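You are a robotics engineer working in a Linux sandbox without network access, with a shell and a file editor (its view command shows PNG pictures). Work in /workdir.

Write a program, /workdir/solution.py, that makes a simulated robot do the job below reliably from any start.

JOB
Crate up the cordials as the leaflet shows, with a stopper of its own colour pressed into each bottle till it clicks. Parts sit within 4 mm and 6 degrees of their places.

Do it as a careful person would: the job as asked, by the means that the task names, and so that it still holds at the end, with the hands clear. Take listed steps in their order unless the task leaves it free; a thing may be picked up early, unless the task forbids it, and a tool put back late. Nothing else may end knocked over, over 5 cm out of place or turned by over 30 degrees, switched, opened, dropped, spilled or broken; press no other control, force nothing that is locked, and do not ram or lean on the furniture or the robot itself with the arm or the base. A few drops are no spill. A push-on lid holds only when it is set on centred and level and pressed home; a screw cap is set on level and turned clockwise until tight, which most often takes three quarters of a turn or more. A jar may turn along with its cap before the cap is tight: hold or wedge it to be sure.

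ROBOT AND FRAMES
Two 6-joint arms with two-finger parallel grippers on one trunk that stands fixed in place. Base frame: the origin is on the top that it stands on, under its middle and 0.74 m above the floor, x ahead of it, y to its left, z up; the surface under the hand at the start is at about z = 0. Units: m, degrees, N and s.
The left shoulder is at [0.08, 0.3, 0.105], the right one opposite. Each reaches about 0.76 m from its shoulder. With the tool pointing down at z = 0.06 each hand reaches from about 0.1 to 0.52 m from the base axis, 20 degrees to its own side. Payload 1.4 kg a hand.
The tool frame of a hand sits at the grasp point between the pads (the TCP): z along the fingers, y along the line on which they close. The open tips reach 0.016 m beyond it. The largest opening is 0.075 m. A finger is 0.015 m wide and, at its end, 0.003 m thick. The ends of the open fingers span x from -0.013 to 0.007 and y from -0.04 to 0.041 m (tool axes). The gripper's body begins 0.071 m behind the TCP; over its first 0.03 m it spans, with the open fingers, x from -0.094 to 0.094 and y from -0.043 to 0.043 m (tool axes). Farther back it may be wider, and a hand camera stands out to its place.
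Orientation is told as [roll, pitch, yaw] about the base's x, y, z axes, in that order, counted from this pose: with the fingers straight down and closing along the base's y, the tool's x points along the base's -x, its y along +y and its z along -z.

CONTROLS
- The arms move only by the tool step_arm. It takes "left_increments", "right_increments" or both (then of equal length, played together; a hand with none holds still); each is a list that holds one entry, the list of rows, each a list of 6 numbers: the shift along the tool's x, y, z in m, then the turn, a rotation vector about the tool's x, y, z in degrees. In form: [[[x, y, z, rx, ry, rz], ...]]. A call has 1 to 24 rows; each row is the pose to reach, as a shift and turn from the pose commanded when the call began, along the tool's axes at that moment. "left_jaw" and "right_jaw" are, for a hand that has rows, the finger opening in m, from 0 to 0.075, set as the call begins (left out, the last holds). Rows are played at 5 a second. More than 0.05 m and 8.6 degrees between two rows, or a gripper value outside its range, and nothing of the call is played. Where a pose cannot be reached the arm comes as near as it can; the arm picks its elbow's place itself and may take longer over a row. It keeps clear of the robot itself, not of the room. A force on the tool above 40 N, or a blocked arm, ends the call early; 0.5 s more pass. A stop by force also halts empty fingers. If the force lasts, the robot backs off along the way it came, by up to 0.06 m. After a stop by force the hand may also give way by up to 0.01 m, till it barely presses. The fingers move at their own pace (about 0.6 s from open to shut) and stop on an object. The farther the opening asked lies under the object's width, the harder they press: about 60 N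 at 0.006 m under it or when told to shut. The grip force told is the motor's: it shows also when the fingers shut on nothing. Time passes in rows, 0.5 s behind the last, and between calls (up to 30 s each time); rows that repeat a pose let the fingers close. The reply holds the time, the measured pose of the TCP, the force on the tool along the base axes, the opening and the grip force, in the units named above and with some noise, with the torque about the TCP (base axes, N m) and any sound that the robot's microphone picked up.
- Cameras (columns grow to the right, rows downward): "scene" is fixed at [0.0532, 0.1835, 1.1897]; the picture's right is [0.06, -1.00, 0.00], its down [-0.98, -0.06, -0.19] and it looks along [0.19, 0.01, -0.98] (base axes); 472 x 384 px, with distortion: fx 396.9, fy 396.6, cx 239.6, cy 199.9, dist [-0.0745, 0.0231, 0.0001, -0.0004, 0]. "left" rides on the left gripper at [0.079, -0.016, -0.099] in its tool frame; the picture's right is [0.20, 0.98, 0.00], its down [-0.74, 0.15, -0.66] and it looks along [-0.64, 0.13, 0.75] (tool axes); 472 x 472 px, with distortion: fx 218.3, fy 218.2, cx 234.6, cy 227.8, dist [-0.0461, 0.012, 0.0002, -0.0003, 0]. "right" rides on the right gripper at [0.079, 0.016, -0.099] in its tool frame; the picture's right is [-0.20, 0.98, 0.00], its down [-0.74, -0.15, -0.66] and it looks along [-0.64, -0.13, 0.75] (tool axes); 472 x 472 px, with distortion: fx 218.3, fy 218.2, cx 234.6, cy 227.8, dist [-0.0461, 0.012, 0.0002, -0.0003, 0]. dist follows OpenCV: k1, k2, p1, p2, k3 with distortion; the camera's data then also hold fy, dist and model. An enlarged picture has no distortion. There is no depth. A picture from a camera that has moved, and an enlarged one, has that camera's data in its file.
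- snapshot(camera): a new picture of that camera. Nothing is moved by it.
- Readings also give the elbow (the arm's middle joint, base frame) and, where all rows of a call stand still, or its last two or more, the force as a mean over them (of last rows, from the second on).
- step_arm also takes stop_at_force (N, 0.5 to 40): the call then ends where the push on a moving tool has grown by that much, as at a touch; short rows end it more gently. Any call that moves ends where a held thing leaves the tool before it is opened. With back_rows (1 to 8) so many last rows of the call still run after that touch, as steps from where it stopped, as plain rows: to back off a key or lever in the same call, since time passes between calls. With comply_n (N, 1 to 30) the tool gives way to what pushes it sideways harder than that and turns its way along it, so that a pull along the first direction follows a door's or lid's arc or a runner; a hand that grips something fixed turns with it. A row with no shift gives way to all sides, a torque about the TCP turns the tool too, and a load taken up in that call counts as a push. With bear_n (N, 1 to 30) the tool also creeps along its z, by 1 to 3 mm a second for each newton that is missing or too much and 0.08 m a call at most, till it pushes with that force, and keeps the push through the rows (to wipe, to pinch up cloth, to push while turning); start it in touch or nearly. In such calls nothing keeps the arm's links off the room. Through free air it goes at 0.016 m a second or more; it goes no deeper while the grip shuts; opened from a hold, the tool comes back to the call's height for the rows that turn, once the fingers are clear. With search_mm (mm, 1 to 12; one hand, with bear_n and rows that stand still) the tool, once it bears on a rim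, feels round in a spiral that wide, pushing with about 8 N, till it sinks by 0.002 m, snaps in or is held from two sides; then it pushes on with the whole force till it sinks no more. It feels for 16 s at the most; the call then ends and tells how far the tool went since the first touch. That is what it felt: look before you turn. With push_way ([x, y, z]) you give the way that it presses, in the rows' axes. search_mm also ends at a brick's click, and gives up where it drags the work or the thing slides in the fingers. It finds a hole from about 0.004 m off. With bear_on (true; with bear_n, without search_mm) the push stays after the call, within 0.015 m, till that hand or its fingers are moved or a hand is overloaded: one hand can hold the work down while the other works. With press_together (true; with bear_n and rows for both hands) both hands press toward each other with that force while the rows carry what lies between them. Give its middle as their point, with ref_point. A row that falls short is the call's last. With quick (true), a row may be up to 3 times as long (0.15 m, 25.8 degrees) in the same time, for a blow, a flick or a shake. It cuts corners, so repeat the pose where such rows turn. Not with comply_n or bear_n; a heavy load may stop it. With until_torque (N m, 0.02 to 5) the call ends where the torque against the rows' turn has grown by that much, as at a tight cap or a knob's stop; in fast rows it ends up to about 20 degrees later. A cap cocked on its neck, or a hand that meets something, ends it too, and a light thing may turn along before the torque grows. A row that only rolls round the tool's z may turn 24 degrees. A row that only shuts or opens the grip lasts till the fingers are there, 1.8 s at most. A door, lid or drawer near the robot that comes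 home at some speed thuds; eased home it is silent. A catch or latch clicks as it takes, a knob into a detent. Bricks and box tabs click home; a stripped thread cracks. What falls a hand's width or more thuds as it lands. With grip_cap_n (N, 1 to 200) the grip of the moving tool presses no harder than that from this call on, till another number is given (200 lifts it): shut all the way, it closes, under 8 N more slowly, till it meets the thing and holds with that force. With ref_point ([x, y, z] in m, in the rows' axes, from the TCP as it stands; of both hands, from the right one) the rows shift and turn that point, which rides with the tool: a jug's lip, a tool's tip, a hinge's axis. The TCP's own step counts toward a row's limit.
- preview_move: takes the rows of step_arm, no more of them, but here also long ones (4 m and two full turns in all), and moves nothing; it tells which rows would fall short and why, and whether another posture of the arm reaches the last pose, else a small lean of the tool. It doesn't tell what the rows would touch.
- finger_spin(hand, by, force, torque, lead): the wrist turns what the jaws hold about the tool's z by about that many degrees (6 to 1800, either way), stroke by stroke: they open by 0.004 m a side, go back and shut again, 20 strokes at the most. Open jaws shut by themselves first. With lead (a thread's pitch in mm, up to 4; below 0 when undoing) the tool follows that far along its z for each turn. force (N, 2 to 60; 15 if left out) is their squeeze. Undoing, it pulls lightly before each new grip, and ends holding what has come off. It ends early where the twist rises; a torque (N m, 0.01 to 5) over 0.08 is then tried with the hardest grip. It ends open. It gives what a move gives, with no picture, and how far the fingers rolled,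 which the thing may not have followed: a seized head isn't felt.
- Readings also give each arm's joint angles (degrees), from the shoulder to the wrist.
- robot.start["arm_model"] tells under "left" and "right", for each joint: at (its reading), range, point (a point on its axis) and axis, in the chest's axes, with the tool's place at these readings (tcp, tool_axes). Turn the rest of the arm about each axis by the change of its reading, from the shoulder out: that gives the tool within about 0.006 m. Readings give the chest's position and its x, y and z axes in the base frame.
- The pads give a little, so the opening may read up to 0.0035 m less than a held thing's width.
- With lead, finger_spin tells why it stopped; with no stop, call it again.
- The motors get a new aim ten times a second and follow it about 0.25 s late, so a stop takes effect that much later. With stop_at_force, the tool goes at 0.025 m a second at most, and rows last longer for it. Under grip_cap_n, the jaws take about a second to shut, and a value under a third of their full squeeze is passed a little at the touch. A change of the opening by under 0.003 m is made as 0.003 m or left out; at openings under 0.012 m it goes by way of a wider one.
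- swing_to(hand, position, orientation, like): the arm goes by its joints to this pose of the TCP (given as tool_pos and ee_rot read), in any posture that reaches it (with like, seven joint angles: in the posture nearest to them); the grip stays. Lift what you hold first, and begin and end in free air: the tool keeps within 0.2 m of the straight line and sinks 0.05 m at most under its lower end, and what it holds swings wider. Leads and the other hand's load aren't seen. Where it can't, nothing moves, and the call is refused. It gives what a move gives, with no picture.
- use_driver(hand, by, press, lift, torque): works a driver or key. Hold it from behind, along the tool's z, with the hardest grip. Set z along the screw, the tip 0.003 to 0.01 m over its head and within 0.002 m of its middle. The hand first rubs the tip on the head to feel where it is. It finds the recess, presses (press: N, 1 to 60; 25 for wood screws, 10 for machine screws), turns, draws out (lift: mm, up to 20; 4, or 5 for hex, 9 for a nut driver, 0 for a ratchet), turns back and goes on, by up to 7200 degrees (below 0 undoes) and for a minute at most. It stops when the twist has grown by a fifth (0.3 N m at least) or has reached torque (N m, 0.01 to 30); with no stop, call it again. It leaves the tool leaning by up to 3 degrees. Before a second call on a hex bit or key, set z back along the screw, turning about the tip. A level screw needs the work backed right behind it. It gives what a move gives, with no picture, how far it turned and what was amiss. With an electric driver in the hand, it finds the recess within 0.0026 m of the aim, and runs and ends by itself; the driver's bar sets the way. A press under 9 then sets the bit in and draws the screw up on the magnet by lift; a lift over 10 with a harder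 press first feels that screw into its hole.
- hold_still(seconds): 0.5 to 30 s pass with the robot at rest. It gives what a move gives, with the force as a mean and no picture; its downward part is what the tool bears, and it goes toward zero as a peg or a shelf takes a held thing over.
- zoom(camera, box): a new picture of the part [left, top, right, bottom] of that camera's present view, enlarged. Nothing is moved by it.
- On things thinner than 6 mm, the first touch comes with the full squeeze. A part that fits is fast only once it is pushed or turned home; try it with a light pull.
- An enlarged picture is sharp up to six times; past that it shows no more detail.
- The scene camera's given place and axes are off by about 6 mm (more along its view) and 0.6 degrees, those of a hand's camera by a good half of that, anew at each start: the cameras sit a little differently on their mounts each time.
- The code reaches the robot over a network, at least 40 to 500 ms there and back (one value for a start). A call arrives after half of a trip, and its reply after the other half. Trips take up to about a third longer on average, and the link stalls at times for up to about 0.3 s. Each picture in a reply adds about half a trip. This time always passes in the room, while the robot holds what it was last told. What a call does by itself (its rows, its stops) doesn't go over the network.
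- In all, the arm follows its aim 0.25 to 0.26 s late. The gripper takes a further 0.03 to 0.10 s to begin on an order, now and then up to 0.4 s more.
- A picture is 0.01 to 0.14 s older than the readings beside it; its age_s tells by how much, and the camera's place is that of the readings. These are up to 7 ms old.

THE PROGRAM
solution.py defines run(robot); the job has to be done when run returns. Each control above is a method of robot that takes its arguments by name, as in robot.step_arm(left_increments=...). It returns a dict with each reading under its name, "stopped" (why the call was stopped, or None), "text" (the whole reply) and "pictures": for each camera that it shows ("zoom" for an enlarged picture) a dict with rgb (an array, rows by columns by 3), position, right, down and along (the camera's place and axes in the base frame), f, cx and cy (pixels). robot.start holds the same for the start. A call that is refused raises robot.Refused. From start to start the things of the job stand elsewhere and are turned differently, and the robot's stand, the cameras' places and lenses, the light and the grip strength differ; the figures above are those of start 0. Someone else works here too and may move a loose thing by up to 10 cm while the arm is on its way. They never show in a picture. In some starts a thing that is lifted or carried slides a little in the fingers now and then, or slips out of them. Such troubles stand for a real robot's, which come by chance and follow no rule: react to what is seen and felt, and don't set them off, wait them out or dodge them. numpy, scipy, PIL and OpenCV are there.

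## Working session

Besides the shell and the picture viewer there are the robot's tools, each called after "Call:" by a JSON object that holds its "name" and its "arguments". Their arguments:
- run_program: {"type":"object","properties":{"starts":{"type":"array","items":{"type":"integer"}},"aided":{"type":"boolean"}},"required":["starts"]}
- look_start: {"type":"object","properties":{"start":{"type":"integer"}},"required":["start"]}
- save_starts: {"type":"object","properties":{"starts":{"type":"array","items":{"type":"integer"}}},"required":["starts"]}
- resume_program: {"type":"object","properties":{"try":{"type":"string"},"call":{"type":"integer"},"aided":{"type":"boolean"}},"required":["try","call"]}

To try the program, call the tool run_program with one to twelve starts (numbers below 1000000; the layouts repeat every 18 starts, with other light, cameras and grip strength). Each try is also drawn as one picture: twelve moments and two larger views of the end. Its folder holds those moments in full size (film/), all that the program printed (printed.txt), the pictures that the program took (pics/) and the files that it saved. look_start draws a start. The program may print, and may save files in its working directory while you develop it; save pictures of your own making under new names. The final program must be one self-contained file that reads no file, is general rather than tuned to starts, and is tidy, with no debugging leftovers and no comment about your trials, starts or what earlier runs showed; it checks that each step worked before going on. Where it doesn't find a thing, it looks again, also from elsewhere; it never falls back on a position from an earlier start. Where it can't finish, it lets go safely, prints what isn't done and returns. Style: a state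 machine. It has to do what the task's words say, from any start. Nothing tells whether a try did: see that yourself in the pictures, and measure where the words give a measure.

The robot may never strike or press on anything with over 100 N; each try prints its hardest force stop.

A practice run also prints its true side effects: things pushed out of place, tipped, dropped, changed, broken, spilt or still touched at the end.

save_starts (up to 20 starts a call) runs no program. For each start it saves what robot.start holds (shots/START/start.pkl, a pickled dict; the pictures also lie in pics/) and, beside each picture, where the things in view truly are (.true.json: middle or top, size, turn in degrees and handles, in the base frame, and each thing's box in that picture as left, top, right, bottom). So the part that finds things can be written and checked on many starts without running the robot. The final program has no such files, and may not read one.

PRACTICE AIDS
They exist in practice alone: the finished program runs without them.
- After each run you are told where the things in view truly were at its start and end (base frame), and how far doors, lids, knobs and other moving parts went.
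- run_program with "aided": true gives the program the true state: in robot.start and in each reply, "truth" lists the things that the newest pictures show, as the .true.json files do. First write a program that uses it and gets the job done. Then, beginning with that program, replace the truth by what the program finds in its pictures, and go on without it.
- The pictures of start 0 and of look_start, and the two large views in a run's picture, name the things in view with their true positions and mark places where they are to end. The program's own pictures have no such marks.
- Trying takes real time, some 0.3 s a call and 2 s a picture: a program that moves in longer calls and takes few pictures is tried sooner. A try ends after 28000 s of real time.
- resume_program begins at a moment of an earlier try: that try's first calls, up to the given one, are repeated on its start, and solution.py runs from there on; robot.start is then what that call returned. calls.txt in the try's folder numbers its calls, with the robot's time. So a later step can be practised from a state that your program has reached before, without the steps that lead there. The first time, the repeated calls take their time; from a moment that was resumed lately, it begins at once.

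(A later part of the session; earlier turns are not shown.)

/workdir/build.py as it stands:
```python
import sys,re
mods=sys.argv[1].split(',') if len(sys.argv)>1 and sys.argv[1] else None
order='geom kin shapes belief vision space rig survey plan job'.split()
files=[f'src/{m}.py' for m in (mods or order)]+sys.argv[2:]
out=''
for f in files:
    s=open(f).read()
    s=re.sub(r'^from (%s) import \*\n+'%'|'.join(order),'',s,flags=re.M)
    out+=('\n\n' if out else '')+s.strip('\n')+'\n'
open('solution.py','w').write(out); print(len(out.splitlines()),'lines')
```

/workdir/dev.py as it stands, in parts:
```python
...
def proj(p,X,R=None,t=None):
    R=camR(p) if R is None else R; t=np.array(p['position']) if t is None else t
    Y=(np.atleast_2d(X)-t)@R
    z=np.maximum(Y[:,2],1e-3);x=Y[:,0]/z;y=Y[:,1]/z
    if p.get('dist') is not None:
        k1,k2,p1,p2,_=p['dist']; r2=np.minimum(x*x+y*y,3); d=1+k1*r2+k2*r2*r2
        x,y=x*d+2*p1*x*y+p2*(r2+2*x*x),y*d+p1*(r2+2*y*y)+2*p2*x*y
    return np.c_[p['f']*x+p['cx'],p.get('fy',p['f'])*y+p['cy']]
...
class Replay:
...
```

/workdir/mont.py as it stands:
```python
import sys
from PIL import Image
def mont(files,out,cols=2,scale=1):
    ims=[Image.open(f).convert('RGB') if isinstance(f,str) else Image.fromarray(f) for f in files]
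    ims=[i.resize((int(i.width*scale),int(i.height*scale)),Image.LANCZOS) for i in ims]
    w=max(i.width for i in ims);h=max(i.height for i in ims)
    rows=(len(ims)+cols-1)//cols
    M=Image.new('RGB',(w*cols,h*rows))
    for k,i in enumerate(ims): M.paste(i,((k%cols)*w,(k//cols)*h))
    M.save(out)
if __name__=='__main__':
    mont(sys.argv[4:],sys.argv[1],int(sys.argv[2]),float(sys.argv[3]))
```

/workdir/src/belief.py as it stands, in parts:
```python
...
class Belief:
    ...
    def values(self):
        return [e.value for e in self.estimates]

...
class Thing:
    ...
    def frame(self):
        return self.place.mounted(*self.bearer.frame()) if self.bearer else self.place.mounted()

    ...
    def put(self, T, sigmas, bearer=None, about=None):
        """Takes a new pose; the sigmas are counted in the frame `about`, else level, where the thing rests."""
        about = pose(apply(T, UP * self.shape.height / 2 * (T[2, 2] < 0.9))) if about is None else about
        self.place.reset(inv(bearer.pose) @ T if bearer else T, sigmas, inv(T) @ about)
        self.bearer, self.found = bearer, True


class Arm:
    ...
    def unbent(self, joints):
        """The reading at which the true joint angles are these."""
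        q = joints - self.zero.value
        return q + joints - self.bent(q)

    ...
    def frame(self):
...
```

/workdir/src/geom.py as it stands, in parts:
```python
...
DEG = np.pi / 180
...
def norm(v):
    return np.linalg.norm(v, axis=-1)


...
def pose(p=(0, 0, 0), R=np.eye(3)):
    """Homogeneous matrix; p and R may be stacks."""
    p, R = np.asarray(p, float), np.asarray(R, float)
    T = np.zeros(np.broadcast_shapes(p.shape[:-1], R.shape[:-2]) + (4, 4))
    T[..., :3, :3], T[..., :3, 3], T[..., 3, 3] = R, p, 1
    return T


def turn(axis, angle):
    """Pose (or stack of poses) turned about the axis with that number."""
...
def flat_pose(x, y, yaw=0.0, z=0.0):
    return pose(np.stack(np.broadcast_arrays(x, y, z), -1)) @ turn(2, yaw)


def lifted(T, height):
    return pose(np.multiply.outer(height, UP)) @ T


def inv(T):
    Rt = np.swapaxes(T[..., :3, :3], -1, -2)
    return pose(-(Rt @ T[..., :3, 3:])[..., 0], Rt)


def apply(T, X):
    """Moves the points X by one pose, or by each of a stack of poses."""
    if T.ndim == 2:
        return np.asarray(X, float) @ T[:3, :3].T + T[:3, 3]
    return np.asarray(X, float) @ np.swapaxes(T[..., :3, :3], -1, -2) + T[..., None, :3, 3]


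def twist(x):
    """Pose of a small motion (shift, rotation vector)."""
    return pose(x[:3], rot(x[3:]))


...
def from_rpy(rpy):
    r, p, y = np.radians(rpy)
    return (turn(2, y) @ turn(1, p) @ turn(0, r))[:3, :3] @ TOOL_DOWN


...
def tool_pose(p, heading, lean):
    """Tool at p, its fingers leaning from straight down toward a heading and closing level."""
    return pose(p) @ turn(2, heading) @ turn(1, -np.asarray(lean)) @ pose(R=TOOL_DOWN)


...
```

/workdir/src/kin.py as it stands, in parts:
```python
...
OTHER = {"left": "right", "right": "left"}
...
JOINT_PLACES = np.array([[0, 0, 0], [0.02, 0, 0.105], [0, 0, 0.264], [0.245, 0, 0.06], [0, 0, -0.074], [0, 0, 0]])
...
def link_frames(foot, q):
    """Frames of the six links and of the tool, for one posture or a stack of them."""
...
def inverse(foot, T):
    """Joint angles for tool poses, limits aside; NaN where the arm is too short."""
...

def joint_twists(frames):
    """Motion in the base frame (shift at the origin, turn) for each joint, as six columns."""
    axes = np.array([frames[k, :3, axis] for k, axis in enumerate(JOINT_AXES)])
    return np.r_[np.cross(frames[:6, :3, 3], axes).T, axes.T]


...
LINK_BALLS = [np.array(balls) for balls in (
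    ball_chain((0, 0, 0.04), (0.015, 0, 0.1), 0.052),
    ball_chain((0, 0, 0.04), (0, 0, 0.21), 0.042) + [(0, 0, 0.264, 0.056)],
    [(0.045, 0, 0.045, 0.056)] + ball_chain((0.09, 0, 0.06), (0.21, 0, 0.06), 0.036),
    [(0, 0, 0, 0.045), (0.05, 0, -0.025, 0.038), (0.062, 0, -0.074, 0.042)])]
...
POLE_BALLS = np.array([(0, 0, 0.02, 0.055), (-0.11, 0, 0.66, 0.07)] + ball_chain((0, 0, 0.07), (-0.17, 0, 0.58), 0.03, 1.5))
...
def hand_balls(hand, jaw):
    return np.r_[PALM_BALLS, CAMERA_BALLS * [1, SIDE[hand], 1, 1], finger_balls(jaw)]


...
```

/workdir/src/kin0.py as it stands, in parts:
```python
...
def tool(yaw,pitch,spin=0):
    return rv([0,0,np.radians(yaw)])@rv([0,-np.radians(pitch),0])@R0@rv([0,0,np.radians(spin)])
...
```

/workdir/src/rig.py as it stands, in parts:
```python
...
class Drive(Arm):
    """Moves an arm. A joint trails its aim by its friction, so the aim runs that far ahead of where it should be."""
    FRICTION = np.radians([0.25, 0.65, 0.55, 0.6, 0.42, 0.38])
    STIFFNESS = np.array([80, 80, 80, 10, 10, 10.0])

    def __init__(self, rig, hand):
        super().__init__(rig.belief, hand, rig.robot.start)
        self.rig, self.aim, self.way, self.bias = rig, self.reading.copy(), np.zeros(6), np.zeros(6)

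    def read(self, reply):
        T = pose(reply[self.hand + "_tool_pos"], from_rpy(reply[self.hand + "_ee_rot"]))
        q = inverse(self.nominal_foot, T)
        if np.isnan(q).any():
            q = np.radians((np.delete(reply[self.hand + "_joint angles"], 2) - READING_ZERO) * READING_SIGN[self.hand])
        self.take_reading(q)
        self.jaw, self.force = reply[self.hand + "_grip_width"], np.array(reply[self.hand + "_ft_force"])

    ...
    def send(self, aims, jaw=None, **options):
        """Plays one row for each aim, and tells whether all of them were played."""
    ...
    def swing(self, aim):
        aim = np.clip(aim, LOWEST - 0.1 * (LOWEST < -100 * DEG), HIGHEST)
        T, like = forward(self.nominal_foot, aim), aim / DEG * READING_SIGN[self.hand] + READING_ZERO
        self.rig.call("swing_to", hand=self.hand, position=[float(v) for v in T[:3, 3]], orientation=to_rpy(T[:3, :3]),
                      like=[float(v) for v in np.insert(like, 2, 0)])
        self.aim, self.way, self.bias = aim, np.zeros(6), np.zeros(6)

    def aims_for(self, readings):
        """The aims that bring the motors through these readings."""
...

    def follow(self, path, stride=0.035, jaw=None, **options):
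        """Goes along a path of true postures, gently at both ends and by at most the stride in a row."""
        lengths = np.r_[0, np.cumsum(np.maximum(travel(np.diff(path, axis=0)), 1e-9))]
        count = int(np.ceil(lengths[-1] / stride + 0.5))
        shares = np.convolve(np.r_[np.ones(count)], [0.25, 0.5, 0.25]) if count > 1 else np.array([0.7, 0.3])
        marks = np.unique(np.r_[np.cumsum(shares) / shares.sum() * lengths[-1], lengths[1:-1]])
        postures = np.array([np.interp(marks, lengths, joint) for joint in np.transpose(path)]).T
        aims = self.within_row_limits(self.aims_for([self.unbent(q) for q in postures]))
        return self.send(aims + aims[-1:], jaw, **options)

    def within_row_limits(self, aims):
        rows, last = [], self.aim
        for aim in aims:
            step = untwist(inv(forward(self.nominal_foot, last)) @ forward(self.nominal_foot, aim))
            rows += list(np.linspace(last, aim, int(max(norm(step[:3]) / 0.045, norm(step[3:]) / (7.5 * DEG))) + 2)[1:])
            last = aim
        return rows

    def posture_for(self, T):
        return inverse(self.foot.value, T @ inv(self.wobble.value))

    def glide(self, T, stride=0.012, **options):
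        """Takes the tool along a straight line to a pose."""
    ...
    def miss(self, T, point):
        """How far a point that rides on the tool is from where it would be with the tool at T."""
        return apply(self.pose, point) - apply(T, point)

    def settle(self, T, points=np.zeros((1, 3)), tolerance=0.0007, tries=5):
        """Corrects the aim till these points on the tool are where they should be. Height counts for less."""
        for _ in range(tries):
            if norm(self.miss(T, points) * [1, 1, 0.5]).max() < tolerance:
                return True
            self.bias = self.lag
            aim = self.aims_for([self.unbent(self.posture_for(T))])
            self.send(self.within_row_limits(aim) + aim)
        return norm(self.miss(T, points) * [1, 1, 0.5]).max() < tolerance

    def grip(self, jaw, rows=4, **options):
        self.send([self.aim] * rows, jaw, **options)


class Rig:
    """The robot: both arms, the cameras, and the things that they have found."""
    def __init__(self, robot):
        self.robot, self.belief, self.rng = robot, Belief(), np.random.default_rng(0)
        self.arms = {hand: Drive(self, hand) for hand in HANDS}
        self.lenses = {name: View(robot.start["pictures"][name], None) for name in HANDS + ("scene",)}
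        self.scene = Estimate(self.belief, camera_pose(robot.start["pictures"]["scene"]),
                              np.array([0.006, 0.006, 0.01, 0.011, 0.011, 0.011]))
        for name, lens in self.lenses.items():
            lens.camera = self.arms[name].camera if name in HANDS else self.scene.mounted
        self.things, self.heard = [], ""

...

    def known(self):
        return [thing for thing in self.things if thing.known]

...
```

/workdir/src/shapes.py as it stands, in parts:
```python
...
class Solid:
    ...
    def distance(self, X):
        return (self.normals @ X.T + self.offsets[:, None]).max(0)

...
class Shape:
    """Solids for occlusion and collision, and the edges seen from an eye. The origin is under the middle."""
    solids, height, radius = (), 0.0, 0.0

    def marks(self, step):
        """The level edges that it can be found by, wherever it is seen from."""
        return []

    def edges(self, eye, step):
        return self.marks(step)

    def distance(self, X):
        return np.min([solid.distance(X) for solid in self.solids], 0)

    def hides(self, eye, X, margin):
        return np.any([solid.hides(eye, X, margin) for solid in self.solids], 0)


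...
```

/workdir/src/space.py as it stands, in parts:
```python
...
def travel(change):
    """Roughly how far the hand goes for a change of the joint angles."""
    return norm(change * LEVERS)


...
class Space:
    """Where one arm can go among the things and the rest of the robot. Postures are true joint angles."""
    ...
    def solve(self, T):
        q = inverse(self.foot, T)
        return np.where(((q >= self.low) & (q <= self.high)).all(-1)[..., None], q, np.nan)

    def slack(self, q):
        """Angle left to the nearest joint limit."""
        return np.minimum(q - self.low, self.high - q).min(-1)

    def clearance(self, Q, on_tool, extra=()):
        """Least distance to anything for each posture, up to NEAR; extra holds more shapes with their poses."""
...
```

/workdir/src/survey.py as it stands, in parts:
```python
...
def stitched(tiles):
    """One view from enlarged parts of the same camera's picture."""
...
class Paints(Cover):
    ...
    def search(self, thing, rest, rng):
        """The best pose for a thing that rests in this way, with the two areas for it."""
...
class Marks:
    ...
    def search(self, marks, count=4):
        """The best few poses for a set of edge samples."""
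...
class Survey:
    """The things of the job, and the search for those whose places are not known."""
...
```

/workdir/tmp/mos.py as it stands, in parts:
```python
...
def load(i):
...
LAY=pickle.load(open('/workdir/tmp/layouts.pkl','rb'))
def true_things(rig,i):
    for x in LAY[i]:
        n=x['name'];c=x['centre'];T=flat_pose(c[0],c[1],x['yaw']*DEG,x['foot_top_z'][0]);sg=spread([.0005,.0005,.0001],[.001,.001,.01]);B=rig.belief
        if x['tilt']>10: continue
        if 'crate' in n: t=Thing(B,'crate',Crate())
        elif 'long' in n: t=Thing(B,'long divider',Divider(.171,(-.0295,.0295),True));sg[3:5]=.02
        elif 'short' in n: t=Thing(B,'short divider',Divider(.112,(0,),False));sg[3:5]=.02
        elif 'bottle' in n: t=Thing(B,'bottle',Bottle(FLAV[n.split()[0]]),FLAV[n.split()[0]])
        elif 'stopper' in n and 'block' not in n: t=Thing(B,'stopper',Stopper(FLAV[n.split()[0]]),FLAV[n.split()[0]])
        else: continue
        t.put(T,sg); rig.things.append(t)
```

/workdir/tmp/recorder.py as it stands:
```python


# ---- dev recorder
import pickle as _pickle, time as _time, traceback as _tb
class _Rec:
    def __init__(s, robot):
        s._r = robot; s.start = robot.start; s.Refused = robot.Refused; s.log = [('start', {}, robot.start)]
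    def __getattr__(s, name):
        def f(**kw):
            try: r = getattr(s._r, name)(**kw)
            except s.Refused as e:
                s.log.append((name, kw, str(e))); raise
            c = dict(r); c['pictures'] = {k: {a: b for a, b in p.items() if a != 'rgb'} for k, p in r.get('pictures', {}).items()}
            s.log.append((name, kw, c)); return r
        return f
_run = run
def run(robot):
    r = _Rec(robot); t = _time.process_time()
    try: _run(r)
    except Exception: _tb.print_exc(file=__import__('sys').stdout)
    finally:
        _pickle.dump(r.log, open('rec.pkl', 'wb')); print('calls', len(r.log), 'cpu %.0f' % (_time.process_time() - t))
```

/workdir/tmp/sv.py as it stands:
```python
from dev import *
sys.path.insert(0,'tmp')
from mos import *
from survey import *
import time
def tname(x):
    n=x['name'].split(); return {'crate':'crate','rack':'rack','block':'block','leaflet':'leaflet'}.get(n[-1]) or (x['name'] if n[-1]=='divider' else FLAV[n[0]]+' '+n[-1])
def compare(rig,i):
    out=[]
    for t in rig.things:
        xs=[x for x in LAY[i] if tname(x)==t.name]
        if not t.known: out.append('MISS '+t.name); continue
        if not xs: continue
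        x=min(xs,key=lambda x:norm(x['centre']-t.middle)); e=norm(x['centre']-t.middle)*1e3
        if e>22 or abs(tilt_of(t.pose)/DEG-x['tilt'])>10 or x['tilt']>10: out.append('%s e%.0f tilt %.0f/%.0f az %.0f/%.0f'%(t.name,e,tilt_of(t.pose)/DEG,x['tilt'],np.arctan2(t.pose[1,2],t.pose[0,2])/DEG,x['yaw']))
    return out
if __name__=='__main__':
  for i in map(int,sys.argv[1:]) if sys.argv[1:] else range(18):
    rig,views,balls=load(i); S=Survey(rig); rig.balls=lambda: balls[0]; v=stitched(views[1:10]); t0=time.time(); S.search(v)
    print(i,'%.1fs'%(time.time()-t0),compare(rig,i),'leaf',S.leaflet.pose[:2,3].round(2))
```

View /workdir/start0/pics/000_scene.png

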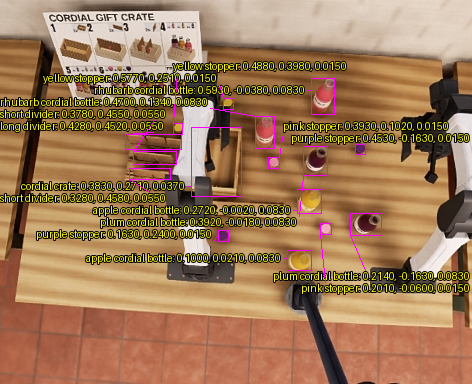

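```bash
cd /workdir; cat > src/plan.py <<'E'
from survey import *

# ---------------------------------------------------------------- choosing how to move a thing

PAD_MIDDLE, FINGER_END, FINGER_SIDES = -0.003, 0.016, np.array([-0.013, 0.007])


class Hold:
    """A way to hold a thing: a point of it, which lies so far down the pads, and the lean of the tool against it."""

    def __init__(self, point, depth, lean, width, gap, price=0.0):
        self.point, self.width, self.opening = np.array(point, float), width, min(width + 2 * gap, 0.075)
        self.tool = tool_pose(point, 0, lean * DEG) @ pose((-PAD_MIDDLE, 0, -depth))
        self.price = price + (min(abs(lean), 60) / 45) ** 2


def holds_for(thing):
    """The holds of a thing, and the turns about its own z that leave it the same."""
    shape, leans = thing.shape, (-40, -25, -12, 0, 10, 20, 28, 36, 44, 52, 60)
    if isinstance(shape, Divider):
        places = (0, -0.058, 0.058) if shape.half > 0.07 else (-0.024, 0.024, -0.036, 0.036)
        return [Hold((x, 0, shape.height - 0.009), 0, lean, 0.004, 0.011, 12 * abs(x))
                for x in places for lean in leans + (-52,)], np.array([0, np.pi])
    if isinstance(shape, Bottle):
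        holds = [Hold((0, 0, 0.153), 0, lean, 0.028, 0.014) for lean in leans + (70,)]
        holds += [Hold((0, 0, 0.075), 0.002, lean, 0.052, 0.012, 1) for lean in (-75, 62, 75, 90, 105)]
    else:
        holds = []
        for lean in leans + (-55, -70, -90, 70, 90, 115, 140, 180, -130):
            drop = (0.007 * np.cos(lean * DEG) + (FINGER_SIDES - PAD_MIDDLE) * np.sin(lean * DEG)).max()
            height = shape.plug + 0.0005 + drop if abs(lean) <= 60 else 0.022
            holds.append(Hold((0, 0, height), FINGER_END - 0.007, lean, 0.03, 0.011))
    return holds, np.arange(36) * np.pi / 18


class Spot:
    """A pose for a thing, with the height that it has to come down from."""

    def __init__(self, T, rise, price=0.0):
        self.pose, self.rise, self.price = T, rise, price


class Leg:
    """One arm takes a thing from one spot to another. The tool's pose at each is given in the thing's frame."""

    def __init__(self, arm, hold, source, target, taking, setting):
        self.arm, self.hold, self.source, self.target = arm, hold, source, target
        self.taking, self.setting = taking, setting


class Planner:
    """Finds the cheapest chain of legs that brings a thing to its goal, by way of free spots on the table."""
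    LEG_PRICE, HOVER = 3.0, 0.045

    def __init__(self, rig, thing):
        self.rig, self.thing = rig, thing
        self.holds, self.spins = holds_for(thing)
        self.others = [other for other in rig.known() if other is not thing]
        self.spaces = {arm: Space(arm, self.others, rig.fixed_balls(arm), rig.far_x) for arm in rig.arms.values()}
        self.ways = [(arm, hold) for arm in self.spaces for hold in self.holds]

    def prices(self, arm, hold, spot):
        """The price of having the tool at a spot, for each turn of the hold about the thing."""
        space, tools = self.spaces[arm], spot.pose @ turn(2, self.spins) @ hold.tool
        Q = space.solve(lifted(tools[:, None], np.array([0, 0.3, 1]) * max(spot.rise, self.HOVER)))
        prices, ok = np.full(len(tools), np.inf), ~np.isnan(Q).any((1, 2))
        if ok.any():
            Q = Q[ok]
            room = space.clearance(Q.reshape(-1, 6), hand_balls(arm.hand, hold.opening)).reshape(-1, 3).min(1)
            strain = (np.maximum(1 - space.slack(Q).min(1) / (12 * DEG), 0) ** 2
                      + np.maximum(1 - stretch(Q).min(1) / (35 * DEG), 0) ** 2)
            awkward = 0.5 * Q[:, 0, 4] ** 2 + 0.1 * Q[:, 0, 5] ** 2
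            prices[ok] = np.where(room > 0.001, 4 * np.maximum(1 - room / 0.014, 0) ** 2 + 4 * strain + awkward, np.inf)
        return prices

    def table(self, spot, wanted=None):
        """Prices for each way of holding (rows) and each turn (columns)."""
        none = np.full(len(self.spins), np.inf)
        return np.array([self.prices(*way, spot) if wanted is None or wanted[k] else none for k, way in enumerate(self.ways)])

    def free_spots(self, count, rests):
        """Spots on the table with room about them."""
        rng, spots, balls = self.rig.rng, [], self.thing.shape.balls
        for _ in range(40 * count):
            T = flat_pose(rng.uniform(0.14, 0.52), rng.uniform(-0.5, 0.5), rng.uniform(-np.pi, np.pi))
            T = T @ rests[len(spots) % len(rests)]
            X = apply(T, balls[:, :3])
            room = min((other.shape.distance(apply(inv(other.pose), X)) - balls[:, 3]).min() for other in self.others)
            inside = any(other.kind in ("crate", "rack") and norm((other.pose - T)[:2, 3]) < 0.1 for other in self.others)
            if room > 0.025 and not inside and len(spots) < count:
                spots.append(Spot(T, 0.03, self.LEG_PRICE + 2 * max(1 - room / 0.07, 0)))
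        return spots

    def first_leg(self, source, goal):
        """The first leg of the cheapest chain with its whole price, or None."""
        spots, tables = [goal], [self.table(goal)]
        start, own = self.table(source), np.array([hold.price for _, hold in self.ways])
        rests = self.thing.shape.rests[:3:2] if source.pose[2, 2] < 0.9 else self.thing.shape.rests[:1]
        if np.isinf(start).all() or np.isinf(tables[0]).all():
            return None
        for batch in range(5):
            least = np.array([table.min(1) for table in tables])
            onward = np.r_[0, np.full(len(spots) - 1, np.inf)]
            for _ in range(3):
                by_way = (least + onward[:, None]).min(0) + own
                onward[1:] = (least + by_way).min(1)[1:] + [spot.price for spot in spots[1:]]
            totals = start.min(1) + own + least + onward[:, None]
            if totals.min() < 5 + 3 * batch or not rests:
                break
            more = self.free_spots(12, rests)
            spots, tables = spots + more, tables + [self.table(spot) for spot in more]
        if np.isinf(totals.min()):
            return None
        k, way = np.unravel_index(totals.argmin(), totals.shape)
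        arm, hold = self.ways[way]
        taking, setting = (turn(2, self.spins[table[way].argmin()]) @ hold.tool for table in (start, tables[k]))
        return Leg(arm, hold, source, spots[k], taking, setting), totals.min()
E
./py - <<'E'
import re
s=open('src/kin.py').read()
s=s.replace('''def joint_twists(frames):''','''def stretch(q):
    """The angle that the elbow lacks of being straight."""
    return q[..., 2] + np.arctan2(JOINT_PLACES[3, 0], JOINT_PLACES[3, 2])


def joint_twists(frames):''')
open('src/kin.py','w').write(s)
s=open('src/shapes.py').read()
s=s.replace("solids, height, radius = (), 0.0, 0.0","solids, rests, height, radius = (), (), 0.0, 0.0")
open('src/shapes.py','w').write(s)
s=open('src/rig.py').read()
s=s.replace('''    def known(self):
        return [thing''','''    def fixed_balls(self, arm):
        """The parts of the robot that are in an arm's way wherever the other arm is."""
        other = self.arms[OTHER[arm.hand]]
        return np.r_[POLE_BALLS, other.balls()[:len(LINK_BALLS[0])]]

    def known(self):
        return [thing''').replace('self.things, self.heard = [], ""','self.things, self.heard, self.far_x = [], "", 0.78')
open('src/rig.py','w').write(s)
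E
cat > tmp/feas.py <<'E'
from dev import *
sys.path.insert(0,'tmp')
from mos import *
from plan import *
from sv import tname
import time,os
def world(i):
    rig,views,balls=load(i); S=Survey(rig)
    fn=f'tmp/furn{i}.pkl'
    if not os.path.exists(fn):
        b=rig.balls; rig.balls=lambda: balls[0]; v=stitched(views[1:10]); S.search(v); rig.balls=b
        pickle.dump({t.name:t.pose for t in S.furniture if t.found},open(fn,'wb'))
    F=pickle.load(open(fn,'rb'))
    for t in rig.things: 
        if t not in S.dividers: t.found=False
    for t in S.furniture:
        if t.name in F: t.put(F[t.name],0)
    for x in LAY[i]:
        n=tname(x); c=x['centre']
        if n=='crate': S.crate.put(flat_pose(c[0],c[1],x['yaw']*DEG),0)
        if n.split()[-1] in('bottle','stopper'):
            t=next(t for t in rig.things if t.name==n and not t.found)
            if x['tilt']<10: T=flat_pose(c[0],c[1],0,x['foot_top_z'][0])
            else:
                az=30*DEG if 'bottle' in n else (x['yaw']+90)*DEG
                if 'stopper' in n and np.cos(az)*(c[0]-.245)<0: az+=np.pi
                T=flat_pose(c[0],c[1],az)@t.shape.rests[1 if x['tilt']<75 or 'bottle' in n else 2]
            t.put(T,0)
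    return rig,S
def desc(leg):
    q=inverse(leg.arm.foot.value,leg.target.pose@leg.setting)/DEG
    return '%s%.0f'%(leg.arm.hand[0].upper(),np.arctan2(leg.hold.tool[0,2],-leg.hold.tool[2,2])/DEG)
def move(rig,t,goal,rise0=0.03):
    out=[]
    for k in range(4):
        r=Planner(rig,t).first_leg(Spot(t.pose,rise0),goal)
        if r is None: out.append('XXXX'); break
        leg,p=r; out.append(desc(leg)+('(%.0f)'%p if k==0 else '')); t.put(leg.target.pose,0)
        if leg.target is goal: break
    t.put(goal.pose,0); return '>'.join(out)
if __name__=='__main__':
  for i in map(int,sys.argv[1:]) if sys.argv[1:] else range(18):
    rig,S=world(i); t0=time.time(); C=S.crate.pose; o=[]
    foot=np.array([0.06,.3 if C[1,3]>.1 else -.3,0]); f=apply(inv(C),foot); sx,sy=-np.sign(f[0]),-np.sign(f[1])
    for d,T,r in zip(S.dividers,[pose((0,0,.01)),flat_pose(sx*.0295,0,np.pi/2,.01),flat_pose(-sx*.0295,0,np.pi/2,.01)],(.074,.096,.096)):
        o.append(move(rig,d,Spot(C@T,r),0.03))
    o.append('|'); cells=[(sx*k*.059,sy*j*.0295) for j in(1,-1) for k in(1,0,-1)]; fl=['apple' if x==0 else 'plum' if x*y<0 else 'rhubarb' for x,y in cells]
    for fam,z,r in((S.bottles,.01,.096),(S.stoppers,.16,.03)):
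        left=list(fam)
        for (x,y),f in zip(cells,fl):
            t=next(t for t in left if t.flavour==f); left.remove(t); o.append(move(rig,t,Spot(C@pose((x,y,z)),r)))
        o.append('|')
    print(i,'%.0fs'%(time.time()-t0),' '.join(o),flush=True)
E
(./py tmp/feas.py 0 1 2 3 4 5 6 7 8 > tmp/f1.txt 2>&1 &  ./py tmp/feas.py 9 10 11 12 13 14 15 16 17 > tmp/f2.txt 2>&1; wait); cat tmp/f1.txt tmp/f2.txt
```

```text
0 2s L20(0) XXXX XXXX | L36(1) L28(1) L60(2) L44(1) L44(1) L44(1) | L44(1) L28(1) L28(0) L28(1) L36(1) L-12(4)>L28 |
1 6s XXXX XXXX XXXX | L70(2) L70(2) R52(2) R70(3) R70(2) R52(2) | L52(3) L52(2) L44(1) XXXX R52(3) R44(1) |
2 4s L28(1) L36(3) L60(5) | R36(1) R44(1) R36(1) XXXX R36(1) R36(1) | L36(1) R36(1) R44(2) R28(1) R28(0) R28(0) |
3 3s L36(2) L28(3) R60(4) | R52(1) R44(1) R36(1) R44(1) R36(1) R44(1) | R44(1) R-90(10)>R60 R36(1) R36(1) L28(1) L36(1) |
4 3s R60(4) L36(2) L36(2) | R36(1) R36(1) R44(1) R36(1) R36(1) R36(1) | R36(1) R-90(10)>R60 R28(0) R28(1) L44(2) R28(1) |
5 2s L28(1) XXXX L36(8) | R52(1) R52(1) L60(2) L44(1) L44(1) L36(1) | L44(1) L-12(5)>L28 L36(1) L52(2) L28(1) L28(1) |
6 1s L28(2) L20(1) L20(1) | L36(1) L36(1) L44(1) L36(1) L44(1) L44(1) | L28(1) L44(1) L28(1) L28(1) L28(1) L44(2) |
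7 5s L36(3) L28(2) L20(1) | L36(1) L60(2) L44(1) L28(1) L44(1) L60(2) | L28(0) L28(1) L0(4)>L28 L28(1) L28(0) L115(13)>L90 |
8 1s L28(2) XXXX L36(2) | R44(1) XXXX R70(2) R44(1) R36(1) R36(1) | R44(1) L36(1) R28(1) R36(1) R28(1) L52(2) |
9 2s L-25(7) L28(3) L20(2) | L36(1) L70(3) L36(1) L44(1) L44(1) L44(1) | L28(1) L28(1) L28(1) L28(1) L10(5)>L28 L28(1) |
10 1s L28(1) L28(2) L36(3) | R44(1) L44(1) R44(1) R36(1) R44(1) R36(1) | R44(1) R44(1) R44(1) L28(0) R28(0) R28(0) |
11 1s L20(1) L28(1) L20(1) | L44(1) R52(1) R36(1) L36(1) L36(1) L52(2) | L44(2) L28(1) L28(1) L28(1) L28(0) L28(0) |
12 1s R28(2) R20(1) R20(1) | R36(1) R36(1) R44(1) R28(1) R44(1) R44(2) | R28(0) R28(3) R28(1) R28(0) R28(1) XXXX |
13 1s XXXX L36(2) L36(2) | R36(1) R36(1) R28(1) L52(1) R44(1) R44(1) | R36(1) R28(2) R28(1) R36(1) R28(1) L44(1) |
14 1s L36(2) L28(2) L28(2) | L36(1) R44(1) R36(1) R44(1) R36(1) R44(1) | L36(1) L36(1) R36(1) R36(1) L36(1) R90(4) |
15 1s L28(1) R28(1) R28(1) | R36(1) R36(1) R36(1) R36(1) R36(1) R44(1) | R36(1) L36(1) R28(1) R36(1) R28(1) L44(1) |
16 1s L44(2) R44(3) XXXX | R36(1) R36(1) R36(1) R28(1) R36(1) R44(1) | R28(0) R28(0) R28(1) R28(0) R28(0) R28(1) |
17 1s XXXX R36(2) R36(1) | R60(2) R70(2) R70(2) R44(2) R44(1) R44(1) | R52(2) R44(2) R44(1) R44(1) R36(5) R36(1) |
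```

```bash
cd /workdir; cat > tmp/feas2.py <<'E'
from feas import *
import plan
def hf(thing):
    shape=thing.shape
    places = (0, -0.058, 0.058,-.072,.072) if shape.half > 0.07 else (-0.018,.018,-0.028, 0.028, -0.04, 0.04)
    return [Hold((x, 0, shape.height - d), 0, lean, 0.004, 0.009, 12 * abs(x)) for x in places for d in (.006,.02) for lean in range(-70,71,10)], np.array([0, np.pi])
plan.holds_for=hf; Planner.HOVER=.03
for i in map(int,sys.argv[1:]):
    rig,S=world(i); C=S.crate.pose
    foot=np.array([0.06,.3 if C[1,3]>.1 else -.3,0]); f=apply(inv(C),foot); sx,sy=-np.sign(f[0]),-np.sign(f[1])
    for d,T,r in zip(S.dividers,[pose((0,0,.01)),flat_pose(sx*.0295,0,np.pi/2,.01),flat_pose(-sx*.0295,0,np.pi/2,.01)],(.066,.064,.064)):
        P=Planner(rig,d); a=P.table(Spot(d.pose,.02)).min(1); b=P.table(Spot(C@T,r)).min(1); n=len(P.holds)
        def ls(v,k): return sorted({int(round(np.arctan2(h.tool[0,2],-h.tool[2,2])/DEG)) for h,x in zip(P.holds,v[k*n:k*n+n]) if x<6})
        k=(a+b).argmin(); arm,h=P.ways[k]
        print(i,d.name[:5],'best %.1f'%(a+b)[k],arm.hand[0],h.point*1e3,round(np.arctan2(h.tool[0,2],-h.tool[2,2])/DEG),*(['rack',ls(a,0),ls(a,1),'crate',ls(b,0),ls(b,1)] if (a+b)[k]>4 else []))
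        d.put(C@T,0)
E
./py tmp/feas2.py 0 1 2 3 4 5 8 9 13 16 17
```

```text
0 long  best 0.2 l [58.  0. 80.] 20
0 short best 2.6 l [28.  0. 66.] 10
0 short best 1.6 l [28.  0. 66.] 10
1 long  best 2.6 l [ 0.  0. 66.] 50
1 short best inf l [-18.   0.  80.] -70 rack [-60, -50, -40, -30, -20, -10, 0, 10, 20, 30, 40, 50, 60] [] crate [50, 60, 70] []
1 short best 2.5 l [-28.   0.  66.] 40
2 long  best 0.4 l [ 0.  0. 80.] 30
2 short best 1.1 l [-28.   0.  80.] 40
2 short best 1.6 l [-28.   0.  80.] 50
3 long  best 0.5 l [58.  0. 80.] 30
3 short best 1.1 l [28.  0. 80.] 20
3 short best 0.9 r [-40.   0.  80.] 60
4 long  best 1.2 r [ 0.  0. 80.] 60
4 short best 0.8 l [-28.   0.  80.] 40
4 short best 0.8 l [-28.   0.  80.] 40
5 long  best 0.2 l [ 0.  0. 80.] 20
5 short best 6.4 l [40.  0. 80.] 40 rack [-60, -50, -40, -30, -20, -10, 0, 10, 20, 30, 40, 50, 60, 70] [] crate [] [40, 50, 60, 70]
5 short best 2.6 l [28.  0. 66.] 10
8 long  best 0.5 l [58.  0. 80.] 40
8 short best 3.7 l [40.  0. 80.] 50
8 short best 0.7 l [-28.   0.  80.] 40
9 long  best 2.6 l [58.  0. 80.] 40
9 short best 1.7 l [28.  0. 80.] 20
9 short best 0.4 l [28.  0. 80.] 10
13 long  best 4.7 r [-58.   0.  80.] 70 rack [-60, -50, -40, -30, -20, -10, 0, 10, 20, 30, 40, 50, 60, 70] [70] crate [] [0, 10, 20, 30, 40, 50, 60, 70]
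13 short best 0.7 l [-28.   0.  80.] 40
13 short best 0.6 l [-28.   0.  80.] 40
16 long  best 0.5 l [-58.   0.  80.] 30
16 short best 2.1 r [-40.   0.  80.] 40
16 short best 3.4 r [40.  0. 80.] 50
17 long  best inf l [ 0.  0. 80.] -70 rack [-60, -50, -40, -30, -20, -10, 0, 10, 20, 30, 40, 50, 60] [30, 40, 50, 60, 70] crate [60, 70] []
17 short best 0.6 r [-40.   0.  80.] 60
17 short best 0.4 r [-28.   0.  80.] 40
```

```bash
cd /workdir; cat > tmp/feas2.py <<'E'
from feas import *
import plan
def hf(thing):
    shape=thing.shape
    places = (0, -0.058, 0.058) if shape.half > 0.07 else (-0.022, 0.022, -0.034, 0.034)
    return [Hold((x, 0, shape.height - d), 0, lean, 0.004, 0.009, 12 * abs(x)) for x in places for d in (.006,.02) for lean in range(-50,71,10)], np.array([0, np.pi])
plan.holds_for=hf; Planner.HOVER=.03
for i in map(int,sys.argv[1:]):
    rig,S=world(i); C0=S.crate.pose; A=[Planner(rig,d).table(Spot(d.pose,.02)).min(1) for d in S.dividers]; own=[d.place.value for d in S.dividers]
    def price(C):
        S.crate.put(C,0); out=[]
        goals=[[pose((0,0,.01))],[flat_pose(s*.0295,0,np.pi/2,.01) for s in (1,-1)]]
        d=S.dividers[0]; P=Planner(rig,d); out.append((P.table(Spot(C@goals[0][0],.069),A[0]<9).min(1)+A[0]+[h.price for _,h in P.ways]).min()); d.put(C@goals[0][0],0)
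        P=Planner(rig,S.dividers[1]); B=[P.table(Spot(C@g,.091),np.minimum(A[1],A[2])<9).min(1)+[h.price for _,h in P.ways] for g in goals[1]]
        M=np.array([[(a+b).min() for b in B] for a in A[1:]]); out+=min([M[0,0],M[1,1]],[M[0,1],M[1,0]],key=sum)
        d.put(S.rack.pose@own[0],0,S.rack); return np.array(out)
    p0=price(C0); print(i,p0.round(1),end=' ')
    if p0.max()>5:
        res=[]
        for yaw in (-25,0,25):
            for dx,dy in ((0,0),(-.04,0),(-.028,.028),(-.028,-.028)):
                res.append((price(pose((dx,dy,0))@C0@turn(2,yaw*DEG)).round(1),yaw,dx,dy))
        print(sorted(res,key=lambda r:r[0].sum())[:2],end='')
    print(flush=True)
E
(./py tmp/feas2.py 0 1 2 3 4 5 6 7 8 > tmp/f1.txt 2>&1 &  ./py tmp/feas2.py 9 10 11 12 13 14 15 16 17 > tmp/f2.txt 2>&1; wait); cat tmp/f1.txt tmp/f2.txt
```

```text
0 [0.3 5.2 inf] [(array([0.4, 1.6, 1.3]), 25, -0.028, -0.028), (array([0.3, 1.5, 1.9]), 25, -0.04, 0)]
1 [3.8 5.6 inf] [(array([2.8, 7.6, 3.9]), 0, -0.04, 0), (array([3.8, 9.3, 4.3]), 0, -0.028, -0.028)]
2 [0.8 2.  4.8] 
3 [1.6 3.  2. ] 
4 [3.  1.7 1.3] 
5 [0.4 6.1 inf] [(array([0.4, 1.3, 1.3]), 25, -0.028, -0.028), (array([0.4, 1.3, 1.4]), 25, -0.04, 0)]
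6 [1.3 1.1 1.1] 
7 [2.2 1.4 1.2] 
8 [2.  3.3 3.1] 
9 [3.9 2.  1.3] 
10 [0.5 2.1 1.4] 
11 [0.5 1.4 1.3] 
12 [1.4 0.9 0.9] 
13 [7.2 1.6 1.5] [(array([2.7, 1.2, 1.6]), -25, -0.028, 0.028), (array([3.9, 1.2, 1.6]), -25, -0.04, 0)]
14 [1.4 1.7 1.6] 
15 [0.8 1.  1. ] 
16 [1.3 3.2 5.8] [(array([1. , 2. , 1.7]), 0, -0.028, 0.028), (array([2.3, 1.2, 1.7]), -25, -0.04, 0)]
17 [inf 1.5 1.3] [(array([2.2, 1.7, 1.1]), 25, -0.04, 0), (array([3.2, 1.7, 1.4]), 25, -0.028, 0.028)]
```

```bash
cd /workdir; cat tmp/e8.py | head -30; ./py - <<'E'
s=open('src/rig.py').read()
s=s.replace("FRICTION = np.radians([0.25, 0.65, 0.55, 0.6, 0.42, 0.38])","FRICTION = np.radians([0.17, 0.33, 0.41, 0.41, 0.3, 0.3])")
a=s.index("    def follow(self"); b=s.index("    def within_row_limits")
s=s[:a]+'''    def follow(self, path, stride=0.035, jaw=None, learn=0.5, **options):
        """Goes along a path of true postures, gently at both ends and by at most the stride in a row."""
        lengths = np.r_[0, np.cumsum(np.maximum(travel(np.diff(path, axis=0)), 1e-9))]
        count = int(np.ceil(lengths[-1] / stride + 0.5))
        shares = np.convolve(np.ones(count), [0.25, 0.5, 0.25]) if count > 1 else np.array([0.7, 0.3])
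        marks = np.unique(np.r_[np.cumsum(shares) / shares.sum() * lengths[-1], lengths[1:-1]])
        readings = [self.unbent(q) for q in np.array([np.interp(marks, lengths, joint) for joint in np.transpose(path)]).T]
        aims = self.within_row_limits(self.aims_for(readings))
        played = self.send(aims + aims[-1:], jaw, **options)
        if played:
            self.bias += learn * np.clip(readings[-1] - self.reading, -0.7 * DEG, 0.7 * DEG)
        return played

'''+s[b:]
a=s.index("    def settle(self"); b=s.index("    def grip(self")
s=s[:a]+'''    def settle(self, T, points=np.zeros((1, 3)), tolerance=0.0007, tries=5):
        """Corrects the aim till these points on the tool are where they should be. Height counts for less."""
        for _ in range(tries):
            if norm(self.miss(T, points) * [1, 1, 0.5]).max() < tolerance:
                break
            self.glide(T)
        return norm(self.miss(T, points) * [1, 1, 0.5]).max()

'''+s[b:]
open('src/rig.py','w').write(s)
E
cat > tmp/e10.py <<'E'
HOME=np.radians([0,-15,-25,-15,0,0])
def run(robot):
    rig=Rig(robot); arm=rig.arms['right']; rng=np.random.default_rng(1)
    np.set_printoptions(precision=2,suppress=True,linewidth=200)
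    p=np.array([0.40,-0.30,0.12])
    for lean,head in ((0,0),(30,0),(45,0),(45,60)):
        arm.glide(tool_pose(p,head*DEG,lean*DEG),0.03,jaw=0.0)
        errs=[]
        for k in range(4):
            T=tool_pose(p+rng.normal(size=3)*[.002,.002,.001],head*DEG,lean*DEG)@twist(np.r_[0,0,0,rng.normal(size=3)*.005]); e=[]
            for j in range(4):
                arm.glide(T); e.append(norm(arm.miss(T,np.zeros((1,3)))[0,:2])*1e3)
            errs.append(e)
        print('lean',lean,head,'settle',np.round(errs,1).tolist(),'bias',arm.bias/DEG)
        z=0.045; arm.glide(tool_pose([p[0],p[1],z],head*DEG,lean*DEG))
        while z>-0.06:
            z-=0.007; T=tool_pose([p[0],p[1],z],head*DEG,lean*DEG)
            aim=arm.aims_for([arm.unbent(arm.posture_for(T))]); ok=arm.send(aim*3)
            m=arm.miss(T,np.zeros((1,3)))[0]*1e3
            if m[2]>2: print(' z%.0f'%(z*1e3),'miss',m.round(0),'lag',(arm.lag-arm.bias)/DEG,'F',arm.force.round(0),ok)
            if not ok or abs(arm.force[2])>28: break
        arm.glide(tool_pose(p,head*DEG,lean*DEG),0.03,learn=0)
E
./py build.py geom,kin,shapes,belief,vision,space,rig tmp/e10.py tmp/recorder.py
```

```text
HOME = np.radians([0, -15, -25, -15, 0, 0])
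def rise(arm):
    T = arm.pose; path = [arm.joints]
    heading = arm.joints[0]
    for z in np.arange(T[2, 3] + 0.02, 0.33, 0.02):
        Q = inverse(arm.foot.value, tool_pose((T[0, 3], T[1, 3], z), heading, np.arange(0, 70) * DEG))
        ok = Q[:, 3] < -3 * DEG
        q = Q[ok.argmax()].copy(); q[4:] = path[0][4:]; path.append(q)
    arm.follow(np.array(path), 0.02)
    arm.swing(arm.unbent(np.r_[heading, HOME[1:]]))
def run(robot):
    import pickle
    rig = Rig(robot); out = []
    arm = rig.arms['right']; rise(arm)
    T = tool_pose((0.36, -0.25, 0.3), 0.3, 55 * DEG)
    arm.follow(np.array([arm.joints, arm.posture_for(T)]))
    def note(tag): out.append((tag, arm.aim / DEG, arm.reading / DEG, arm.force.copy()))
    note('start')
    for i in range(6): rig.call('hold_still', seconds=0.5); note('hold')
    for i in range(8): arm.send([arm.aim] * 2); note('same')
    for i in range(3): rig.call('hold_still', seconds=3); note('hold3')
    for s in (1, -1):
        for i in range(14): arm.send([arm.aim + s * 0.2 * DEG] * 2); note('creep')
    for s in (1, -1):
        for i in range(8): arm.send([arm.aim + s * 0.5 * DEG] * 1); note('creep1')
    for s in (1, -1):
        for i in range(8): arm.send([arm.aim + s * 0.5 * DEG] * 5); note('creep5')
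    for i in range(8): arm.swing(arm.aim + 0.4 * DEG); note('swing')
    pickle.dump(out, open('out.pkl', 'wb'))
1242 lines
```

Call:
{"name": "run_program", "arguments": {"starts": [6]}}

```text
start 6: the program ran to its end; ended at 227 s after 123 calls; force stops 2, the hardest at 43 N; side effects: none; picture: runs/013_start6/film.png
truly, at the start (base frame, m): cordial crate middle [0.403, 0.201, 0.037], turned -89.0 degrees; long divider middle [0.4, 0.508, 0.055], turned -91.0 degrees; short divider middle [0.3, 0.51, 0.055], turned -91.0 degrees; short divider middle [0.35, 0.509, 0.055], turned -91.0 degrees; plum cordial bottle middle [0.311, -0.142, 0.083], turned -58.0 degrees; apple cordial bottle middle [0.249, 0.0, 0.083], turned 150.0 degrees; rhubarb cordial bottle middle [0.336, 0.035, 0.083], turned -151.0 degrees; rhubarb cordial bottle middle [0.119, 0.121, 0.083], turned -158.0 degrees; apple cordial bottle middle [0.162, -0.056, 0.083], turned -118.0 degrees; plum cordial bottle middle [0.524, 0.151, 0.083], turned 148.0 degrees; purple stopper middle [0.166, 0.207, 0.015], turned 52.0 degrees; yellow stopper middle [0.609, 0.238, 0.015], turned 146.0 degrees; pink stopper middle [0.296, 0.109, 0.015], turned 154.0 degrees; pink stopper middle [0.471, 0.057, 0.015], turned 138.0 degrees; yellow stopper middle [0.192, 0.113, 0.015], turned -78.0 degrees; purple stopper middle [0.398, 0.375, 0.015], turned 164.0 degrees
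truly, at the end (base frame, m): cordial crate middle [0.403, 0.201, 0.037], turned -89.0 degrees; long divider middle [0.4, 0.508, 0.055], turned -91.0 degrees; short divider middle [0.3, 0.51, 0.055], turned -91.0 degrees; short divider middle [0.35, 0.509, 0.055], turned -91.0 degrees; plum cordial bottle middle [0.311, -0.142, 0.083], turned -58.0 degrees; apple cordial bottle middle [0.249, 0.0, 0.083], turned 150.0 degrees; rhubarb cordial bottle middle [0.336, 0.035, 0.083], turned -151.0 degrees; rhubarb cordial bottle middle [0.119, 0.121, 0.083], turned -158.0 degrees; apple cordial bottle middle [0.162, -0.056, 0.083], turned -118.0 degrees; plum cordial bottle middle [0.524, 0.151, 0.083], turned 148.0 degrees; purple stopper middle [0.166, 0.207, 0.015], turned 52.0 degrees; yellow stopper middle [0.609, 0.238, 0.015], turned 146.0 degrees; pink stopper middle [0.296, 0.109, 0.015], turned 154.0 degrees; pink stopper middle [0.471, 0.057, 0.015], turned 138.0 degrees; yellow stopper middle [0.192, 0.113, 0.015], turned -78.0 degrees; purple stopper middle [0.398, 0.375, 0.015], turned 164.0 degrees
8.] True
 z-4 miss [-1. -0. 15.] lag [ 0.01  1.62  1.24 -2.49  0.05  0.14] F [ 3. -1. 11.] True
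 z-11 miss [-0. -0. 22.] lag [-0.    2.23  1.95 -3.71  0.05  0.16] F [ 4. -1. 14.] True
 z-18 miss [-0. -0. 28.] lag [ 0.    3.03  2.41 -4.76  0.05  0.05] F [ 2. -1. 18.] True
 z-25 miss [-0. -0. 35.] lag [ 0.01  3.66  3.08 -6.08  0.05  0.09] F [ 2. -0. 21.] True
 z-32 miss [-0. -0. 42.] lag [ 0.01  4.44  3.57 -7.24  0.05  0.09] F [ 2.  0. 24.] True
 z-39 miss [-2. -0. 48.] lag [-0.    5.43  3.61 -8.16  0.05  0.11] F [ 0.  0. 28.] True
 z-46 miss [-3.  0. 53.] lag [-0.05  6.12  3.82 -9.26  0.05  0.14] F [-1. -0. 30.] True
lean 30 0 settle [[2.0, 0.5, 0.6, 0.3], [2.7, 2.6, 0.6, 0.7], [1.4, 1.3, 0.6, 0.2], [2.0, 1.7, 0.5, 0.4]] bias [ 0.04 -0.11  0.03 -0.16 -0.05  0.03]
 z3 miss [-0.  0.  4.] lag [ 0.02  0.7   0.24 -0.68 -0.19 -0.05] F [-2.  1.  7.] True
 z-4 miss [-0.  0. 11.] lag [-0.03  1.6   1.06 -2.38 -0.08  0.08] F [-3.  0. 11.] True
 z-11 miss [-0.  0. 17.] lag [-0.09  2.65  1.59 -3.75 -0.09  0.05] F [-7.  0. 18.] True
 z-18 miss [-0.  0. 24.] lag [-0.02  3.74  2.16 -5.24 -0.12 -0.03] F [-11.  -1.  24.] True
 z-25 miss [-1.  0. 28.] lag [ 0.02  4.47  2.44 -6.43 -0.04  0.1 ] F [-13.   0.  27.] True
 z-32 miss [ 0.  0. 39.] lag [0.   0.06 0.02 0.02 0.05 0.08] F [-1.  0. -2.] False
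lean 45 0 settle [[0.5, 0.5, 0.3, 1.3], [1.3, 0.2, 0.3, 0.3], [2.0, 0.6, 0.8, 2.1], [0.6, 0.6, 0.6, 0.4]] bias [ 0.21 -0.1  -0.18 -0.17 -0.36 -0.22]
 z-4 miss [2. 0. 8.] lag [-0.1   1.38  0.42 -0.93  0.22  0.33] F [-7.  1. 12.] True
 z-11 miss [ 2.  0. 14.] lag [-0.09  2.85  0.41 -1.58  0.14  0.25] F [-13.   1.  18.] True
 z-18 miss [ 4.  0. 21.] lag [-0.1   0.01 -0.    0.09  0.1  -0.  ] F [-1.  0.  0.] False
lean 45 60 settle [[1.6, 1.1, 0.5, 0.7], [1.8, 0.8, 0.6, 0.5], [1.4, 0.7, 0.4, 0.1], [1.3, 0.9, 0.6, 0.6]] bias [ 0.08 -0.1  -0.07 -0.18 -0.24 -0.07]
 z3 miss [ 0. -1.  4.] lag [ 0.03  0.74  0.09 -0.43 -0.01  0.03] F [-1. -1.  5.] True
 z-4 miss [ 0.  1. 11.] lag [ 0.27  1.58  0.63 -1.6  -0.46  0.59] F [-2. -4. 10.] True
 z-11 miss [-0.  0. 17.] lag [ 0.54  2.45  1.   -2.77 -1.21  0.41] F [-6. -3. 13.] True
 z-18 miss [ 0.  0. 23.] lag [ 0.85  3.13  1.72 -4.39 -1.92  0.59] F [-9. -5. 18.] True
 z-25 miss [ 0. -0. 30.] lag [ 1.48  3.86  2.02 -5.52 -3.14  0.5 ] F [-10.  -7.  22.] True
 z-32 miss [-0. -0. 35.] lag [ 1.92  4.6   2.23 -6.44 -4.12  0.86] F [-12.  -9.  26.] True
 z-39 miss [-1. -1. 40.] lag [ 2.28  5.36  2.4  -7.47 -4.8   0.83] F [-14. -10.  29.] True
calls 124 cpu 1
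```

```bash
cd /workdir; cat > tmp/t.py <<'E'
from dev import *
from rig import *
R=Replay('013_start6'); foot=flat_pose(.06,-.3); r0=R.start
aimT=pose(r0['right_tool_pos'],from_rpy(r0['right_ee_rot'])); L=[];Tq=[]
for n,kw,r in R.log[1:]:
    if n=='swing_to': aimT=pose(kw['position'],from_rpy(kw['orientation'])); continue
    x=np.array(kw['right_increments'][0][-1]); aimT=aimT@twist(np.r_[x[:3],x[3:]*DEG])
    if r['stopped']: print(r['stopped'],'|',r['text'][:400].replace('\n',' ; ')); continue
    T=pose(r['right_tool_pos'],from_rpy(r['right_ee_rot'])); q=inverse(foot,T); F=np.array(r['right_ft_force']); M=np.array(r['right_wrist_torque'])
    tau=joint_twists(link_frames(foot,q)).T@np.r_[F,M+np.cross(T[:3,3],F)]
    L.append(inverse(foot,aimT)-q); Tq.append(tau)
L=np.array(L);Tq=np.array(Tq)
for j in range(6):
    m=np.abs(L[:,j])>.9*DEG
    if m.sum()>2:
        c=np.polyfit(L[m,j],-Tq[m,j],1); print(j,m.sum(),c,np.std(np.polyval(c,L[m,j])+Tq[m,j]))
E
./py tmp/t.py
```

```text
stopped in row 3 (right hand): the force on the tool passed its limit at 43 N (the readings are from after the stop); the commanded pose is now the measured one | time_s: 110.1 ; left_tool_pos: [0.3962, 0.2956, 0.1209] ; left_ee_rot: [-0.3, 0.6, 0.0] ; left_ft_force: [0.3, -0.4, 0.1] ; left_mean force: [0.66, 0.02, -0.01] ; left_wrist_torque: [0.03, -0.01, -0.03] ; left_grip_width: 0.0749 ; left_grasp_force: 0.1 ; left_joint angles: [0.5, 24.8, 0.0, 75.3, 80.5, 89.7, 0.5] ; left_elbow: [0.1909, 0.299, 0.3448] ; right_tool_pos: [0.4076, -0.2991, 0.013] ; right_ee_rot: [0.1, -33.0
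stopped in row 3 (right hand): the force on the tool passed its limit at 40 N (the readings are from after the stop); the commanded pose is now the measured one | time_s: 162.5 ; left_tool_pos: [0.3961, 0.2956, 0.121] ; left_ee_rot: [-0.3, 0.6, 0.0] ; left_ft_force: [-0.6, -0.4, -0.5] ; left_mean force: [-0.79, -0.17, -0.29] ; left_wrist_torque: [-0.01, 0.02, -0.03] ; left_grip_width: 0.0749 ; left_grasp_force: 0.0 ; left_joint angles: [0.5, 24.8, 0.0, 75.3, 80.5, 89.7, 0.5] ; left_elbow: [0.1909, 0.299, 0.3448] ; right_tool_pos: [0.4113, -0.3003, 0.01] ; right_ee_rot: [0.2, -49
0 4 [73.4787  0.2718] 0.05507394844732362
1 27 [74.9918  0.8659] 0.6417408878184546
2 24 [71.0103  0.2476] 0.41937937507840756
3 26 [8.4929 0.3454] 0.31061182229988027
4 6 [11.2567 -0.0669] 0.16923242958215973
5 4 [2.5531 0.2002] 0.004811459694847404
```

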